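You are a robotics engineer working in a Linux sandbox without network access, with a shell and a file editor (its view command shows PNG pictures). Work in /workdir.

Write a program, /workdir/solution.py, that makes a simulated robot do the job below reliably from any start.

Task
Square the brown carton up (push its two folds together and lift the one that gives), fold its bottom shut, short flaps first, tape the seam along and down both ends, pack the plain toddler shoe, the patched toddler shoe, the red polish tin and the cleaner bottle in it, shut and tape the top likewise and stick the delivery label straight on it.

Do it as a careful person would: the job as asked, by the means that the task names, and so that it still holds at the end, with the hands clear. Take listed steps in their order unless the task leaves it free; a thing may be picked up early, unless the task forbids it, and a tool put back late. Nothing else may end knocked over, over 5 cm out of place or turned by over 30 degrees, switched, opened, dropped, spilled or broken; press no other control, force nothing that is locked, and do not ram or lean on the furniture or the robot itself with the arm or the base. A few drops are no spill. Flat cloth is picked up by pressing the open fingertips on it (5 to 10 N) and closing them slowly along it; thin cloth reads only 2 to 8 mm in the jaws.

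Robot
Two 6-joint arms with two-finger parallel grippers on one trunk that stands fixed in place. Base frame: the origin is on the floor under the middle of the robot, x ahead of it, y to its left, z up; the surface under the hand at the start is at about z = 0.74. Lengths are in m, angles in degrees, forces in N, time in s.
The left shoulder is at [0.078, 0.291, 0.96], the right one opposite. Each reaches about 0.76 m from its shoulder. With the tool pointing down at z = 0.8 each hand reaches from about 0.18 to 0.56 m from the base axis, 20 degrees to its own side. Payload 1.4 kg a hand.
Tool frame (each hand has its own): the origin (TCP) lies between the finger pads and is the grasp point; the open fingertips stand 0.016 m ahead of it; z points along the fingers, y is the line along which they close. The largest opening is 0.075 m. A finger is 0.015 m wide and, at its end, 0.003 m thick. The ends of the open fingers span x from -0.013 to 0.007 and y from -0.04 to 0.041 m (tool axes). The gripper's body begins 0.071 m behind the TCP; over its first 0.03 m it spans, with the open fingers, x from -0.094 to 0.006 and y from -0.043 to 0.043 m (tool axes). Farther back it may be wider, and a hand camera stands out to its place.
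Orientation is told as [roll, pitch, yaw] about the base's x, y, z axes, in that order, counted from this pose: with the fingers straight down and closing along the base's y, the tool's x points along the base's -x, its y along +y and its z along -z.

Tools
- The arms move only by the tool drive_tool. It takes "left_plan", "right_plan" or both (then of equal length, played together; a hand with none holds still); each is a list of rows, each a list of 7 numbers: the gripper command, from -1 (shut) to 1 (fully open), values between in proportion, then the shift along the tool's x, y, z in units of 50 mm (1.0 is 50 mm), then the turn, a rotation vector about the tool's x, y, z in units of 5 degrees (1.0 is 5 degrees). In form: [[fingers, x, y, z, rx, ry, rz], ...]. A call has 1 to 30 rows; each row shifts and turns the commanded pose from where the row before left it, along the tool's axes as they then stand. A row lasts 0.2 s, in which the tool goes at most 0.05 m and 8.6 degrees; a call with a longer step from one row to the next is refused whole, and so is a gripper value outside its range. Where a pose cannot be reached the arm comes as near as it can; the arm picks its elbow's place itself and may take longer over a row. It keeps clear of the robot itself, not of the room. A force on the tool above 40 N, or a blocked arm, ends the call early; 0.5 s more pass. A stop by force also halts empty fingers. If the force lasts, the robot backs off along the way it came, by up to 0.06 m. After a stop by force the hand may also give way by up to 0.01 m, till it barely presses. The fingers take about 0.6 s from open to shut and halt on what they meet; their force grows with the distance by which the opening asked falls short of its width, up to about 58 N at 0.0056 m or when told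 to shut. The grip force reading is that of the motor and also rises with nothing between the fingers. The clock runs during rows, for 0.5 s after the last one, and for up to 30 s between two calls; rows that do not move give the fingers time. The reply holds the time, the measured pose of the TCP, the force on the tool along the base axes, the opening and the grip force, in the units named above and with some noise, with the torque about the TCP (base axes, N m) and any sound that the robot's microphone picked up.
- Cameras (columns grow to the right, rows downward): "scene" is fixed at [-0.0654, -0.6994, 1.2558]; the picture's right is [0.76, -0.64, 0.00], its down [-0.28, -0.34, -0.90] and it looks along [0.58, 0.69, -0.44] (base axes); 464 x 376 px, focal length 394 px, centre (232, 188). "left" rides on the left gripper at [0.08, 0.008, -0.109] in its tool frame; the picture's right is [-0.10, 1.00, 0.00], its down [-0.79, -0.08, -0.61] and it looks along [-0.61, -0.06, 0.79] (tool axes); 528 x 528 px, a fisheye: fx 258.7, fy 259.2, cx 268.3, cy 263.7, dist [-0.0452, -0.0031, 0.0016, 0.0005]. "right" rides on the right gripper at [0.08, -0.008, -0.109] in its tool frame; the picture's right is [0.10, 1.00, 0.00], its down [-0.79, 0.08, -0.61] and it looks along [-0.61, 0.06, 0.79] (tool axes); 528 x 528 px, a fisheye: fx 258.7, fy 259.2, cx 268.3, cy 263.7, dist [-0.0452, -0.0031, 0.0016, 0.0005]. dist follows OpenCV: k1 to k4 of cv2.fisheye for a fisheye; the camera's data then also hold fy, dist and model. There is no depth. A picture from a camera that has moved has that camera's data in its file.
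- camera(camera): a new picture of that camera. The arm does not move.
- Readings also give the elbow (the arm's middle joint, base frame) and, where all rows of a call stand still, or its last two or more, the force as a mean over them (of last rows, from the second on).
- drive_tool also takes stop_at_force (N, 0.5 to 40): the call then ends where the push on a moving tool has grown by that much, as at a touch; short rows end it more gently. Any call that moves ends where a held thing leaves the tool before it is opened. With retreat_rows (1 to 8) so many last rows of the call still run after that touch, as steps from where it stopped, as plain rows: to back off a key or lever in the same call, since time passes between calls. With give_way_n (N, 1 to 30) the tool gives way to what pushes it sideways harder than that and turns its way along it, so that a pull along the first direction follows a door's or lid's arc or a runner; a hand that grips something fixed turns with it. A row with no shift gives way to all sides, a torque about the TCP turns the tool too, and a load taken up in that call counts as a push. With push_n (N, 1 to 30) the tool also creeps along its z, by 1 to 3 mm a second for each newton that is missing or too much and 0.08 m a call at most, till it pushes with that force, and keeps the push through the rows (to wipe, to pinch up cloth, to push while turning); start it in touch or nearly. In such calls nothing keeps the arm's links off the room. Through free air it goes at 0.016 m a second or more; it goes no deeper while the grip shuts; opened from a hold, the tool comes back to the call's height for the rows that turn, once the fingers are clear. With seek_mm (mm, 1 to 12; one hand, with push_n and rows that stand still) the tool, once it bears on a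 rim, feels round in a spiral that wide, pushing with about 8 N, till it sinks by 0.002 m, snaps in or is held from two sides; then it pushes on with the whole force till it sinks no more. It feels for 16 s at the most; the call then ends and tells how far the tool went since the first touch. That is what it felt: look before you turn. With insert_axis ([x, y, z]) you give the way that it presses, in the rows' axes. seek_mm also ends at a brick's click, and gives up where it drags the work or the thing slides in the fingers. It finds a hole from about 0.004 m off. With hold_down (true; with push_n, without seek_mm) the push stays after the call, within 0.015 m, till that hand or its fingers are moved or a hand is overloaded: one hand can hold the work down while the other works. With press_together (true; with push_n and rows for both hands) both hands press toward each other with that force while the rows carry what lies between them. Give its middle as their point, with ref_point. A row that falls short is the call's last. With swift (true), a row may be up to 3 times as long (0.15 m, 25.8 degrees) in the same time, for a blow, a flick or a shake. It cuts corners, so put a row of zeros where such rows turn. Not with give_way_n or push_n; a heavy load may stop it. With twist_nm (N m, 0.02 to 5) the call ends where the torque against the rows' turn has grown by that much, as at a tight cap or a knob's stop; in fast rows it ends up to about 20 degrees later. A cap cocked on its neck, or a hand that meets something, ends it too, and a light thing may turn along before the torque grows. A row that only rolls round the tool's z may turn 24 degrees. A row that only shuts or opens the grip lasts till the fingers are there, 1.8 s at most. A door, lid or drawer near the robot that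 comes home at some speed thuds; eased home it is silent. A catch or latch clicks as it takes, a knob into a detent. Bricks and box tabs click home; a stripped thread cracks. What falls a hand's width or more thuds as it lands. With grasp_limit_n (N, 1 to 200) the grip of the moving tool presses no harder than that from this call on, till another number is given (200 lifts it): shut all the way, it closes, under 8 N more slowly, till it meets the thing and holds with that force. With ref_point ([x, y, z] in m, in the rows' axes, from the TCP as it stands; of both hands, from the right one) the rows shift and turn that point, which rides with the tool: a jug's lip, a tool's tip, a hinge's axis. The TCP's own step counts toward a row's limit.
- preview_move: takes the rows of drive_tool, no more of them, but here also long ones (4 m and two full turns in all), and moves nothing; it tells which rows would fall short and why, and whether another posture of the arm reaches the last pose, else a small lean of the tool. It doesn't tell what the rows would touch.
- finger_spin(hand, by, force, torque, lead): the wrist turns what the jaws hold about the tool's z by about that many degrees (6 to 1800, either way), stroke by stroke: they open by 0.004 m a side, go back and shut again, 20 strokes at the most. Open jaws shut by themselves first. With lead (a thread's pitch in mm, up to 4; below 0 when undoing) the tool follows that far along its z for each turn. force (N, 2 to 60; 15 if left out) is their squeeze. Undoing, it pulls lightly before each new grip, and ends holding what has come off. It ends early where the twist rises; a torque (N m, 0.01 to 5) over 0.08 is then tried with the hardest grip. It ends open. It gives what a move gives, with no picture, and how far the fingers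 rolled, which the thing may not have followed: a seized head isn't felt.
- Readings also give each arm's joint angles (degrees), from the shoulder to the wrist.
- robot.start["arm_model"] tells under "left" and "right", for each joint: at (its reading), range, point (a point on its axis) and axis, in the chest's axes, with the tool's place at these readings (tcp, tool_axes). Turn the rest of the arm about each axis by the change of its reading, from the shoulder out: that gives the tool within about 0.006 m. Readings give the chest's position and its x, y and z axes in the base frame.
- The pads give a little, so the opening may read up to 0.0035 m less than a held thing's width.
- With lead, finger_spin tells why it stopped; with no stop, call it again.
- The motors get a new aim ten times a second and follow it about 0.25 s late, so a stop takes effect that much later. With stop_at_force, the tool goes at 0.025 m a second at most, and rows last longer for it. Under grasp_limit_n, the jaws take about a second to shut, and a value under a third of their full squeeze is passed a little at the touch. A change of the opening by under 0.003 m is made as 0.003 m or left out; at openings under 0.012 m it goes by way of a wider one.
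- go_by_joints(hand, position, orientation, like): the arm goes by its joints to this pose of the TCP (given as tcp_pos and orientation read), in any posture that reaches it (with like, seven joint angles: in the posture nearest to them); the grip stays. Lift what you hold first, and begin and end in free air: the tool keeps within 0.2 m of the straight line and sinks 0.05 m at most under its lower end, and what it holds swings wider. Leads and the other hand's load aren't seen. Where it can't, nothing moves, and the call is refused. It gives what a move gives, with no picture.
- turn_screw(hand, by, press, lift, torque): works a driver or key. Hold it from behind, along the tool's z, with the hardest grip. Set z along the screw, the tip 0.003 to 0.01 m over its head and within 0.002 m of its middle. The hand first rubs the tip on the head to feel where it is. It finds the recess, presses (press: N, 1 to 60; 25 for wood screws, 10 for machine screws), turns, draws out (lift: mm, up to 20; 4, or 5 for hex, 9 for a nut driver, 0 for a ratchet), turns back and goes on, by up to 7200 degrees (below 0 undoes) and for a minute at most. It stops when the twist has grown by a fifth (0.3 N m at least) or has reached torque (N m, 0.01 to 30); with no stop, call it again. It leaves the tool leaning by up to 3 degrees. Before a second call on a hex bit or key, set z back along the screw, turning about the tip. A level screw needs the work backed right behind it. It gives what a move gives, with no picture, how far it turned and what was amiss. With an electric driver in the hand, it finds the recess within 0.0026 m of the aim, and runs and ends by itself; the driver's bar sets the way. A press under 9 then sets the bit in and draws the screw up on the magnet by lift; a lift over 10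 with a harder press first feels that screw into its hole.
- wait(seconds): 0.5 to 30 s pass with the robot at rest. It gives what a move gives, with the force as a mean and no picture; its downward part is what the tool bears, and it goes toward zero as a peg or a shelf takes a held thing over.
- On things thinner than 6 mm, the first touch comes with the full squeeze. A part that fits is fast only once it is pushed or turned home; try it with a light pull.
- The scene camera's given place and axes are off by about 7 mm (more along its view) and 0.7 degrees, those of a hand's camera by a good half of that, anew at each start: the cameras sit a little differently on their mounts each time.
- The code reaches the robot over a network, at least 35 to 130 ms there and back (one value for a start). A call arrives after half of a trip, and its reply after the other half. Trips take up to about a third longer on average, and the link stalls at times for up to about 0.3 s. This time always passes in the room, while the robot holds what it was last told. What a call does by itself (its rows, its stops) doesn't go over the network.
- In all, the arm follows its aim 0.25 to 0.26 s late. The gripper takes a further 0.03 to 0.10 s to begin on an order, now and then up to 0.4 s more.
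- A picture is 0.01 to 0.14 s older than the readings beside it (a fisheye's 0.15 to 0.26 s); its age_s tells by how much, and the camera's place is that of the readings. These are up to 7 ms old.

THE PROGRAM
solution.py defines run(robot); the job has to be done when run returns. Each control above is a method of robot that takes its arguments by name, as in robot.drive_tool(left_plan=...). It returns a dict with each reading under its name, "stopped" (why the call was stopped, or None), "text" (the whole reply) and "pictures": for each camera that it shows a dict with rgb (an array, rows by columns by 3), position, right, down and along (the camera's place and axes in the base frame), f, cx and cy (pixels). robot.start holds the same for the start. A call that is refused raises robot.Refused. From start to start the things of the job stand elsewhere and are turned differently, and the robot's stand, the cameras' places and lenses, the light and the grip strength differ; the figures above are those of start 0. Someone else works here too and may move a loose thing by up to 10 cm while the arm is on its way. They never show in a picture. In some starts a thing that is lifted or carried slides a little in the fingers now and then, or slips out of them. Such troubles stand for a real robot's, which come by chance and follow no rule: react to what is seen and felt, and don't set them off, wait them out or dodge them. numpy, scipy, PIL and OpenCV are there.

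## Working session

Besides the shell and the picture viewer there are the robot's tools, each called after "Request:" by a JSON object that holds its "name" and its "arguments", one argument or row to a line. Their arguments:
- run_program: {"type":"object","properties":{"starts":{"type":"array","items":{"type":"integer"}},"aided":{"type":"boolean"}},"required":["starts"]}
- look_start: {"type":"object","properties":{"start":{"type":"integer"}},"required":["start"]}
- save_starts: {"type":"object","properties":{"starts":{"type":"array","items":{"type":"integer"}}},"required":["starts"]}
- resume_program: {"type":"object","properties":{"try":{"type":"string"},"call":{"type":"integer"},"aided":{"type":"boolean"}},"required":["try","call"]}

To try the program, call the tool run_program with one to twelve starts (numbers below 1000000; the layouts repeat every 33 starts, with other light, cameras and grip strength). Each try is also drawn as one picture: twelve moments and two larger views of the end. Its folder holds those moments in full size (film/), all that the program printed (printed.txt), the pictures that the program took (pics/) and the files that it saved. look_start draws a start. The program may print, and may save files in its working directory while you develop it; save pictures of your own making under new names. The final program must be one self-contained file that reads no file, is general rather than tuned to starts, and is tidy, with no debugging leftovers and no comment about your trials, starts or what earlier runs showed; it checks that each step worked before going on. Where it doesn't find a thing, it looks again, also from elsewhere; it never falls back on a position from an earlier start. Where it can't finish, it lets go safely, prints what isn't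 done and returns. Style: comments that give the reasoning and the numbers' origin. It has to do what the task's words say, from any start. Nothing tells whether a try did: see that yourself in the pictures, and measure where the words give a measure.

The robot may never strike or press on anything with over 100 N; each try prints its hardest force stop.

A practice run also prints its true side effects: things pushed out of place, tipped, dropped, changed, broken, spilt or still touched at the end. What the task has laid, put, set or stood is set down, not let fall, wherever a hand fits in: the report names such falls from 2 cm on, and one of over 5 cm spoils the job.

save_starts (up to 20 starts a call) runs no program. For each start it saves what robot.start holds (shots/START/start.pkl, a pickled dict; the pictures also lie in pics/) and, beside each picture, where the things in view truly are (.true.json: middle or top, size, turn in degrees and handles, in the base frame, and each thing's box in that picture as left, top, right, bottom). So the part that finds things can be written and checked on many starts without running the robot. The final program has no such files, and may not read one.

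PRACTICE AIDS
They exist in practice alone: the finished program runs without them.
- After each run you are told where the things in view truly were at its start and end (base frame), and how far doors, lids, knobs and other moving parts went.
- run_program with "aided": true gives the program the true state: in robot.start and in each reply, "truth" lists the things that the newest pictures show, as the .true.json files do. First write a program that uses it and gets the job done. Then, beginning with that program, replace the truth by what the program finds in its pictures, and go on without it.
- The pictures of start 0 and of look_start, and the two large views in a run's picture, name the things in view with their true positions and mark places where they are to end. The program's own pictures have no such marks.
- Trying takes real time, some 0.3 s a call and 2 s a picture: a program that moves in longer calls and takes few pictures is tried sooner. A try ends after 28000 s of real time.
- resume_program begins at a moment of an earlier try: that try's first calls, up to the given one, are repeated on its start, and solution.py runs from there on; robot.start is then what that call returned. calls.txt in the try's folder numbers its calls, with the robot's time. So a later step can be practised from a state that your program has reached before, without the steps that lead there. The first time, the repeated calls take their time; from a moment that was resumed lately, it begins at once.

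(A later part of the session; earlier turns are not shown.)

```bash
cd /workdir; ls; wc -l fin/*
```

```text
__pycache__
ba0.py
ba1.py
ba2.py
build.sh
ctx.sh
dev
dl.sh
dry.py
dryall.sh
dumptrue.py
ed.py
exp_pack.py
fin
fin_107
fin_117
fin_119
fin_128
fin_137
fin_143
fin_144
final.py
final_144.py
fitk.py
go.py
keep_final.py
kept.py
last.sh
lay.py
lg.sh
mont.py
o1.py
o10.py
o11.py
o12.py
o13.py
o14.py
o15.py
o16.py
o17.py
o18.py
o19.py
o2.py
o20.py
o21.py
o3.py
o4.py
o5.py
o6.py
o7.py
o8.py
o9.py
off.py
pics
probe
reach.py
reb.py
runs
shape.py
shots
show.py
solution.py
src
st
start0
sum.sh
surv.py
sv.py
t1.py
t2.py
t3.py
t_330.py
t_body.py
t_body2.py
t_body3.py
t_bot.py
t_cal.py
t_cal2.py
t_cams.py
t_fall.py
t_find.py
t_fit.py
t_gun.py
t_gun3.py
t_gun4.py
t_k.py
t_k2.py
t_k3.py
t_lab.py
t_leg.py
t_model.py
t_piv.py
t_rec.py
t_roll.py
t_shoe.py
t_shoe2.py
t_state.py
t_survey.py
t_tin.py
t_tint.py
t_top.py
t_true.py
t_x.py
tops.py
unused.py
v
vlib.py
zoom.py
   212 fin/a_kin.py
    29 fin/b_cam.py
    57 fin/c_shape.py
   244 fin/d_rig.py
   103 fin/e_calib.py
   312 fin/f_see.py
   278 fin/g_scene.py
   326 fin/h_goods.py
   480 fin/i_carton.py
   359 fin/j_seal.py
   115 fin/k_job.py
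  2515 total
```

```bash
cd /workdir; cat fin/f_see.py
```

```text
def sort_colours(picture, table, arms):
    """Gives the picture its map of colours, told from the table's own tint; the robot's arms count as none.

    From the table's tint, greys lie at (0.33, 0), card at (0.52, -0.28), red at (1.2, -0.05) and the
    bottle's cap at (-0.3, -0.55); the limits lie between these.
    """
    u, v = np.moveaxis(tints(picture) - table, -1, 0)
    light = cv2.GaussianBlur(picture.rgb[..., 1].astype(np.float32), (0, 0), 0.7)
    hidden = np.zeros(u.shape, np.uint8)
    away = np.linalg.norm(arms[:, :3] - picture.pose.p, axis=1)
    ahead = (picture.pose.local(arms[:, :3])[:, 2] > 0.2 * away) & (away > 2 * arms[:, 3])
    for at, size in zip(picture.pixels(arms[ahead, :3]), (arms[ahead, 3] + 0.005) / away[ahead] * picture.f[0]):
        cv2.circle(hidden, tuple(at.astype(int).tolist()), int(1.1 * size), 1, -1)
    lit = picture.rgb.max(axis=-1) > 20
    teal = lit & (u < 0.17) & (abs(v + 0.02) < 0.13)
    red = lit & (u > 0.65) & (v > 0.06 - 0.3 * u)
    brown = lit & (u > 0.36) & (v < -0.17) & ~red
    green = lit & (u < 0.12) & (v < -0.22)
    bare = np.median(light[teal]) if teal.any() else 100
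    grey = (abs(u - 0.33) < 0.14) & (abs(v) < 0.17)
    white = grey & (light > 1.35 * bare) & (hidden == 0)
    dark = (light < 1.1 * bare) & (light > 8) & (hidden == 0)
    # Scuffed paint lies on the line from the table's tint toward (0.33, -0.1).
    paint = ndimage.binary_opening(lit & (u < 0.25) & (abs(v + 0.3 * np.maximum(u, 0)) < 0.06) & (hidden == 0), np.ones((3, 3)))
    picture.colours = {"teal": teal, "paint": paint, "red": red, "brown": brown, "green": green, "white": white, "paper": white,
                       "grey": lit & grey, "steel": lit & grey, "dark": dark, "rest": lit & ~red, "shown": (hidden == 0) & (light > 8)}


def without(picture, solids, *colours):
    """The picture with these colours, or else all, taken off the pixels that look at convex solids."""
    mask, picture = np.zeros(picture.rgb.shape[:2], np.uint8), copy.copy(picture)
    for solid in solids:
        cv2.fillConvexPoly(mask, cv2.convexHull(picture.pixels(solid).round().astype(np.int32)), 1)
    picture.colours = picture.colours | {name: picture.colours[name] & (mask == 0) for name in colours or picture.colours}
    return picture


# The room is brown, white and grey, too: these colours tell of a thing only where the table is behind.
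ONLY_OVER_TABLE = {"brown", "paper", "steel"}


class View:
    """One place of a picture as a pinhole camera would see it, so that straight edges are straight."""

    HALF = 110  # pixels

    def __init__(self, picture, centre, radius, table):
        ray = centre - picture.pose.p
        self.picture, self.pose = picture, Pose(picture.pose.p, tool_axes(ray, picture.pose.r[:, 0]))
        self.f = self.HALF / math.tan(math.asin(min(radius / np.linalg.norm(ray), 0.88)))
        across = (np.arange(2 * self.HALF + 1) - self.HALF) / self.f
        x, y = np.meshgrid(across, across)
        rays = np.stack([x, y, np.ones_like(x)], axis=-1) @ self.pose.r.T
        self.at = picture.pixels(self.pose.p + rays).astype(np.float32)
        self.over_table = table(self.pose.p + rays * (TABLE_Z - self.pose.p[2]) / np.minimum(rays[..., 2:], -1e-3))
        self.maps = {}

    def worth(self, weights):
        """What each pixel tells for a part whose colours count by these weights."""
        if weights not in self.maps:
            self.maps[weights] = sum(weight * (self.over_table if name in ONLY_OVER_TABLE else 1) * cv2.remap(
                self.picture.colours[name].astype(np.float32), self.at[..., 0], self.at[..., 1], cv2.INTER_LINEAR)
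                for name, weight in weights).astype(np.float32)
        return self.maps[weights]

    def outline(self, solids):
        mask = np.zeros(self.at.shape[:2], np.uint8)
        for corners in solids:
            q = self.pose.local(corners)
            at = np.clip(q[:, :2] / np.maximum(q[:, 2:], 0.01) * self.f + self.HALF, -3000, 3000)
            cv2.fillConvexPoly(mask, cv2.convexHull(np.round(16 * at).astype(np.int32)), 1, shift=4)
        return mask

    def score(self, parts, hiding=False):
        """With `hiding`, the first part is the whole outline, and of the others the nearer ones hide the farther."""
        total, covered = 0.0, np.uint8(0)
        if hiding:
            parts = sorted(parts[1:], key=lambda part: np.linalg.norm(part[0][0].mean(axis=0) - self.pose.p))
        for solids, weights in parts:
            mask = self.outline(solids) & ~covered
            covered = covered | mask if hiding else covered
            total += cv2.mean(self.worth(weights), mask)[0] * cv2.countNonZero(mask)
        return total


def climb(score, start, steps, halvings):
    """Compass search: it copes with a score that counts whole pixels."""
    x, best, steps = np.array(start, float), score(start), np.array(steps, float)
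    for _ in range(halvings):
        for _ in range(12):
            before = x
            for move in np.diag(steps)[steps > 0]:
                for sign in (1, -1):
                    value = score(x + sign * move)
                    if value > best:
                        x, best = x + sign * move, value
                        break
            if before is x:
                break
            value = score(2 * x - before)
            if value > best:
                x, best = 2 * x - before, value
        steps /= 2
    return x, best


def cuboid(xs, ys, zs):
    return np.array(list(itertools.product(xs, ys, zs)), float)


def drum(x, y, radius, zs):
    return np.array([(x + radius * cs(a)[0], y + radius * cs(a)[1], z) for a in range(0, 360, 20) for z in zs])


def mirrored(points):
    return np.array([(x, side * y, z) for x, y, z in points for side in (1, -1)])


def level(x, y, turn):
    return Pose((x, y, TABLE_Z), rot_z(turn))


def counts(**weights):
    return tuple(weights.items())


# A thing, in its own frame (on the table, under its middle); all sizes were measured in the pictures.
# looks: parts, each a list of convex solids and the weights that the colours count by inside their outline.
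# spot: the colour, place and size of the patch by which it is first spotted; turns: those to try; sure: the least
# agreement. bulk: boxes round it, each its middle and half its size. lie: its frame's pose when it has fallen over.
# hiding: whether its parts hide one another (see View.score).
Thing = collections.namedtuple("Thing", "looks spot turns sure bulk lie hiding", defaults=(Pose((0, 0, 0)), False))
SOLE = mirrored([(-0.072, 0.008, 0), (-0.058, 0.021, 0), (0.025, 0.0275, 0), (0.055, 0.024, 0), (0.072, 0.009, 0)])
UPPER = mirrored([(0.06, 0.014, 0.018), (0.045, 0.016, 0.021), (0.025, 0.018, 0.026), (-0.005, 0.006, 0.04), (-0.055, 0.017, 0.039),
                  (-0.068, 0.006, 0.042)])
SHOE = Thing([([np.vstack([SOLE + 0.003 * UP, UPPER])], counts(red=1, teal=-1)),
              # The opening, which is not red, tells the heel from the toe.
              ([mirrored([(-0.06, 0.005, 0.039), (-0.048, 0.012, 0.037), (-0.025, 0.012, 0.035)])], counts(red=-2))],
             ("red", (0, 0, 0.025), 0.06), range(0, 360, 45), 0.36, [((0, 0, 0.021), (0.072, 0.028, 0.021))])
TIN = Thing([([drum(0, 0, 0.029, (0, 0.024))], counts(red=2, teal=-1)), ([drum(0, 0, 0.04, (0, 0.024))], counts(red=-1))],
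            ("red", (0, 0, 0.02), 0.05), (0,), 0.5, [((0, 0, 0.012), (0.029, 0.029, 0.012))])
BOTTLE = Thing([([drum(0, 0, 0.019, (0, 0.058))], counts(white=0.3, green=0.3, teal=-0.6)),
                ([drum(0, 0, 0.012, (0.072, 0.089))], counts(green=2, teal=-1))],
               ("green", (0, 0, 0.082), 0.025), (0,), 0.3, [((0, 0, 0.0445), (0.019, 0.019, 0.0445))])
# The label lies on its feeder with its free end (-x) toward the robot.
FEEDER_TOP = 0.075
LABEL = Thing([([cuboid((-0.057, 0.057), (-0.038, 0.038), (FEEDER_TOP,))], counts(paper=1.6, dark=-0.7)),
               ([cuboid((-0.07, 0.072), (-0.053, 0.053), (FEEDER_TOP,))], counts(paper=-0.6))],
              ("white", (0.027, 0, FEEDER_TOP), 0.09), (-40, 0, 40), 0.4, [((0.027, 0, 0.037), (0.06, 0.06, 0.037))])
# The tape gun lies on its steel plate; its frame is under the handle, with x toward the nose.
ROLL = vec(0.125, 0.026, 0.029)
HANDLE, HUB = cuboid((-0.0595, 0.07), (-0.011, 0.011), (0.012, 0.046)), drum(*ROLL[:2], 0.038, (0.056,))
ROLLS = [drum(*ROLL[:2], 0.055, (0.006, 0.054)), drum(0.235, -0.035, 0.0125, (0.004, 0.054))]
PLATE = np.array([(0.05, -0.019, 0), (0.05, 0.036, 0), (0.155, 0.036, 0), (0.232, -0.03, 0), (0.23, -0.042, 0)])
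GUN = Thing([([HANDLE, HUB], counts(red=1, teal=-1)), (ROLLS, counts(teal=-1))], ("red", (0.125, 0.026, 0.05), 0.06), range(-60, 121, 30), 0.55,
            [((0.005, 0, 0.029), (0.065, 0.012, 0.018)), (ROLL, (0.05, 0.055, 0.029)), ((0.21, -0.025, 0.029), (0.038, 0.023, 0.029))])
# The flat carton, with x along its walls to the robot's right. Its bottom flaps face the robot.
FLAT = Thing([([cuboid((-0.206, 0.206), (-0.1405, 0.1405), (0, 0.008))], counts(brown=2, teal=-1)),
              ([cuboid((-0.236, 0.236), (-0.17, 0.17), (0,))], counts(brown=-1))],
             ("brown", (0, 0, 0.005), 0.25), (-120, -90, -60), 0.6, [((0, 0, 0.007), (0.207, 0.141, 0.007))])
THINGS = {"gun": GUN, "carton": FLAT, "label": LABEL, "plain shoe": SHOE, "patched shoe": SHOE, "tin": TIN, "bottle": BOTTLE}
GOODS = ("plain shoe", "patched shoe", "tin", "bottle")


def fallen(thing, roll, pitch, height):
    """The thing rolled and pitched about the point 29 mm over its origin, which comes to lie at a height."""
    lie = Pose(height * UP, rot(vec(0, 1, 0), -pitch) @ rot(vec(1, 0, 0), roll)) @ Pose(-0.029 * UP)
    return thing._replace(turns=range(0, 360, 30), lie=lie)


def only(colour):
    return counts(**{"teal": -1, "red": -1, "brown": -1, "grey": -1, colour: 1})


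def fallen_gun(roll, pitch, height):
    steel = counts(steel=1, teal=1 if abs(roll) == 90 else -1, red=-1, brown=-1)  # upright, the plate mirrors the table
    looks = [([HANDLE, PLATE, *ROLLS], only("brown")), ([HANDLE], only("red")), ([HUB], only("red")), ([HUB - 0.052 * UP], only("red")),
             (ROLLS[:1], only("brown")), (ROLLS[1:], counts(dark=1, teal=-2)), ([PLATE], steel)]
    return fallen(GUN._replace(looks=looks, spot=("red", (0, 0, 0.029), 0.04), sure=0.5, hiding=True), roll, pitch, height)


def fallen_shoe(roll, pitch, height):
    welt = SOLE + 0.009 * UP  # up to here it is white
    looks = [SHOE.looks[0], ([SOLE], only("brown")), ([np.vstack([SOLE, welt])], only("grey")), ([np.vstack([welt, UPPER])], only("red"))]
    spot = ("brown", (0, 0, 0), 0.06) if roll == 180 else SHOE.spot
    return fallen(SHOE._replace(looks=looks, spot=spot, sure=0.45, hiding=True), roll, pitch, height)


# How things may lie after a fall. The gun and the shoes: as they should, the other way up, or on either side.
LYING_BOTTLE = fallen(BOTTLE, 0, 90, 0.019)  # its cap points along -x
FALLEN = {"gun": [fallen_gun(*lie) for lie in ((0, 0, 0.029), (180, 4, 0.021), (90, 7, 0.018), (-90, 21, 0.032))],
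          **dict.fromkeys(GOODS[:2], [SHOE] + [fallen_shoe(*lie) for lie in ((180, -10, 0.008), (110, 0, 0.02), (-110, 0, 0.02))]),
          "bottle": [BOTTLE, LYING_BOTTLE]}


def placed_looks(looks, pose):
    return [([pose.at(solid) for solid in solids], weights) for solids, weights in looks]


def bulk_blocks(thing, pose):
    return [(pose @ Pose(middle), np.array(half)) for middle, half in thing.bulk]


def bulk_balls(thing, pose):
    return np.vstack([block_balls(*block) for block in bulk_blocks(thing, pose)])


# The squared carton: creases 240 by 170 mm apart, walls 111 mm high, long flaps 85 and short ones 79 mm, board 4 mm.
# Its frame lies amid the walls, with x along the long walls (to the robot's left) and y toward the robot.
LONG, SHORT, WALL, FLAP = 0.12, 0.085, 0.0555, 0.085
OUTSIDE = vec(0.124, 0.089)
OPEN, HALF_SHUT, SPRUNG, SHUT = "open", "short flaps in", "long flaps sprung back", "shut"


class Carton:
    """The squared carton: where it is, whether it lies on a long wall, and how its two ends are."""

    def __init__(self, place, lying, lower, upper, shear=None):
        if shear is None:  # the shut bottom holds the walls 2 degrees off square
            shear = -2.0 if lower == SHUT else 2.0 if upper == SHUT else 0.0
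        self.place, self.lying, self.lower, self.upper, self.shear = np.array(place, float), lying, lower, upper, shear
        self.below, self.above = (WALL + {SHUT: 0.0025, SPRUNG: 0.052}.get(end, FLAP + 0.001) for end in (lower, upper))

    def frame(self):
        """On the table under the walls' middle."""
        return level(*self.place)

    def walls(self):
        """The walls' frame. When it lies, its upper end faces the robot."""
        if self.lying:
            return self.frame() @ Pose((0, 0, 0.004 + SHORT * cs(self.shear)[0]), rot(vec(1, 0, 0), -90))
        return self.frame() @ Pose((0, 0, self.below))

    def height(self):
        return self.below + self.above

    def block(self):
        half = vec(OUTSIDE[0] + abs(SHORT * cs(self.shear)[1]), OUTSIDE[1], self.height() / 2)
        return self.walls() @ Pose((0, 0, (self.above - self.below) / 2)), half

    def looks(self):
        def plate(xs, ys, zs):
            corners = cuboid(xs, ys, zs)
            return corners + np.outer(corners[:, 1], (-cs(self.shear)[1], cs(self.shear)[0] - 1, 0))
        x, y = OUTSIDE
        ends = [-self.below + 0.006 * (self.lower == OPEN), self.above - 0.006 if self.upper == OPEN else WALL]
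        rim = WALL if self.upper == SPRUNG else self.above
        solids = [plate((0.001 - LONG, LONG - 0.001), (side * y, side * SHORT), (-self.below, rim)) for side in (1, -1)]
        solids += [plate((side * x, side * LONG), (0.002 - SHORT, SHORT - 0.002), ends) for side in (1, -1)]
        solids += [plate((-LONG, LONG), (-y, y), (z,)) for z, end in ((-self.below, self.lower), (self.above, self.upper)) if end == SHUT]
        if self.upper in (HALF_SHUT, SPRUNG):
            solids += [plate((side * x, side * 0.043), (-SHORT, SHORT), (WALL,)) for side in (1, -1)]
        if self.upper == SPRUNG:
            solids += [np.vstack([plate((-LONG, LONG), (side * out,), (z,)) for out, z in ((y, WALL), (0.02, self.above))]) for side in (1, -1)]
        # Card that shows round the outline counts against it.
        round_it = plate((-x - 0.03, x + 0.03), (-y - 0.03, y + 0.03), (-self.below - 0.03, self.above + 0.03))
        return placed_looks([(solids, counts(brown=2, teal=-1, white=-1)), ([round_it], counts(brown=-1))], self.walls())

    def topped(self, upper):
        """The same carton, upright, with its upper flaps otherwise."""
        return Carton(self.place, False, self.lower, upper)

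    def at(self, x):
        """The same carton at other numbers: its place, and its shear if there is a fourth."""
        return Carton(x[:3], self.lying, self.lower, self.upper, *x[3:])


def fit(pictures, model, guess, steps, table, leeway=0.03, most=3, halvings=6, hiding=False):
    """Moves a model till it covers its colours best, in the pictures that show the place best.

    Returns its numbers and how well they agree: 1 where all of its outline has the right colour.
    """
    corners = np.vstack(model(guess)[0][0])
    centre = (corners.min(axis=0) + corners.max(axis=0)) / 2
    radius = max(np.linalg.norm(solid - centre, axis=1).max() for solids, _ in model(guess) for solid in solids) + leeway

    def shows(picture):
        at = picture.pixels(np.vstack([corners, centre]))
        inside = np.linalg.norm(at - picture.c, axis=1) < 250
        column, row = np.clip(at.astype(int), 0, np.array(picture.rgb.shape[:2]) - 1).T
        ray = centre - picture.pose.p
        return np.mean(inside & picture.colours["shown"][row, column]) ** 2 * -ray[2] / (ray @ ray)

    views = [View(picture, centre, radius, table) for picture in sorted(pictures, key=shows)[-most:] if shows(picture) > 0.1]
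    if not views:
        return np.array(guess, float), 0.0
    areas = []  # what can't be told does not count against the model, up to half of it
    for view in views:
        solids, weights = model(guess)[0]
        mask, told = view.outline(solids), view.worth(counts(shown=1)) * (view.over_table if ONLY_OVER_TABLE & dict(weights).keys() else 1)
        areas.append(max(cv2.countNonZero(mask), 1) * max(0.5, cv2.mean(told, mask)[0]))

    def score(x):
        parts = model(x)
        return np.mean([view.score(parts, hiding) / area for view, area in zip(views, areas)])

    return climb(score, guess, steps, halvings)


def spots(pictures, colour, height, size):
    """Places where most pictures show a patch of a colour at this height, the likeliest first."""
    grid = table_grid(0.005) + height * UP
    votes, seen = 0.0, 0.5
    for picture in pictures:
        near = np.linalg.norm(grid - picture.pose.p, axis=-1) < 0.65
        shown = near * picture.sample(picture.colours["shown"].astype(np.float32), grid)
        votes, seen = votes + shown * picture.sample(picture.colours[colour].astype(np.float32), grid), seen + shown
    share = ndimage.gaussian_filter(votes / seen, size / 0.015) - ndimage.gaussian_filter(votes / seen, size / 0.006)
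    peaks = (share == ndimage.maximum_filter(share, int(size / 0.005) | 1)) & (share > 0.05)
    return grid[peaks][np.argsort(-share[peaks])]
```

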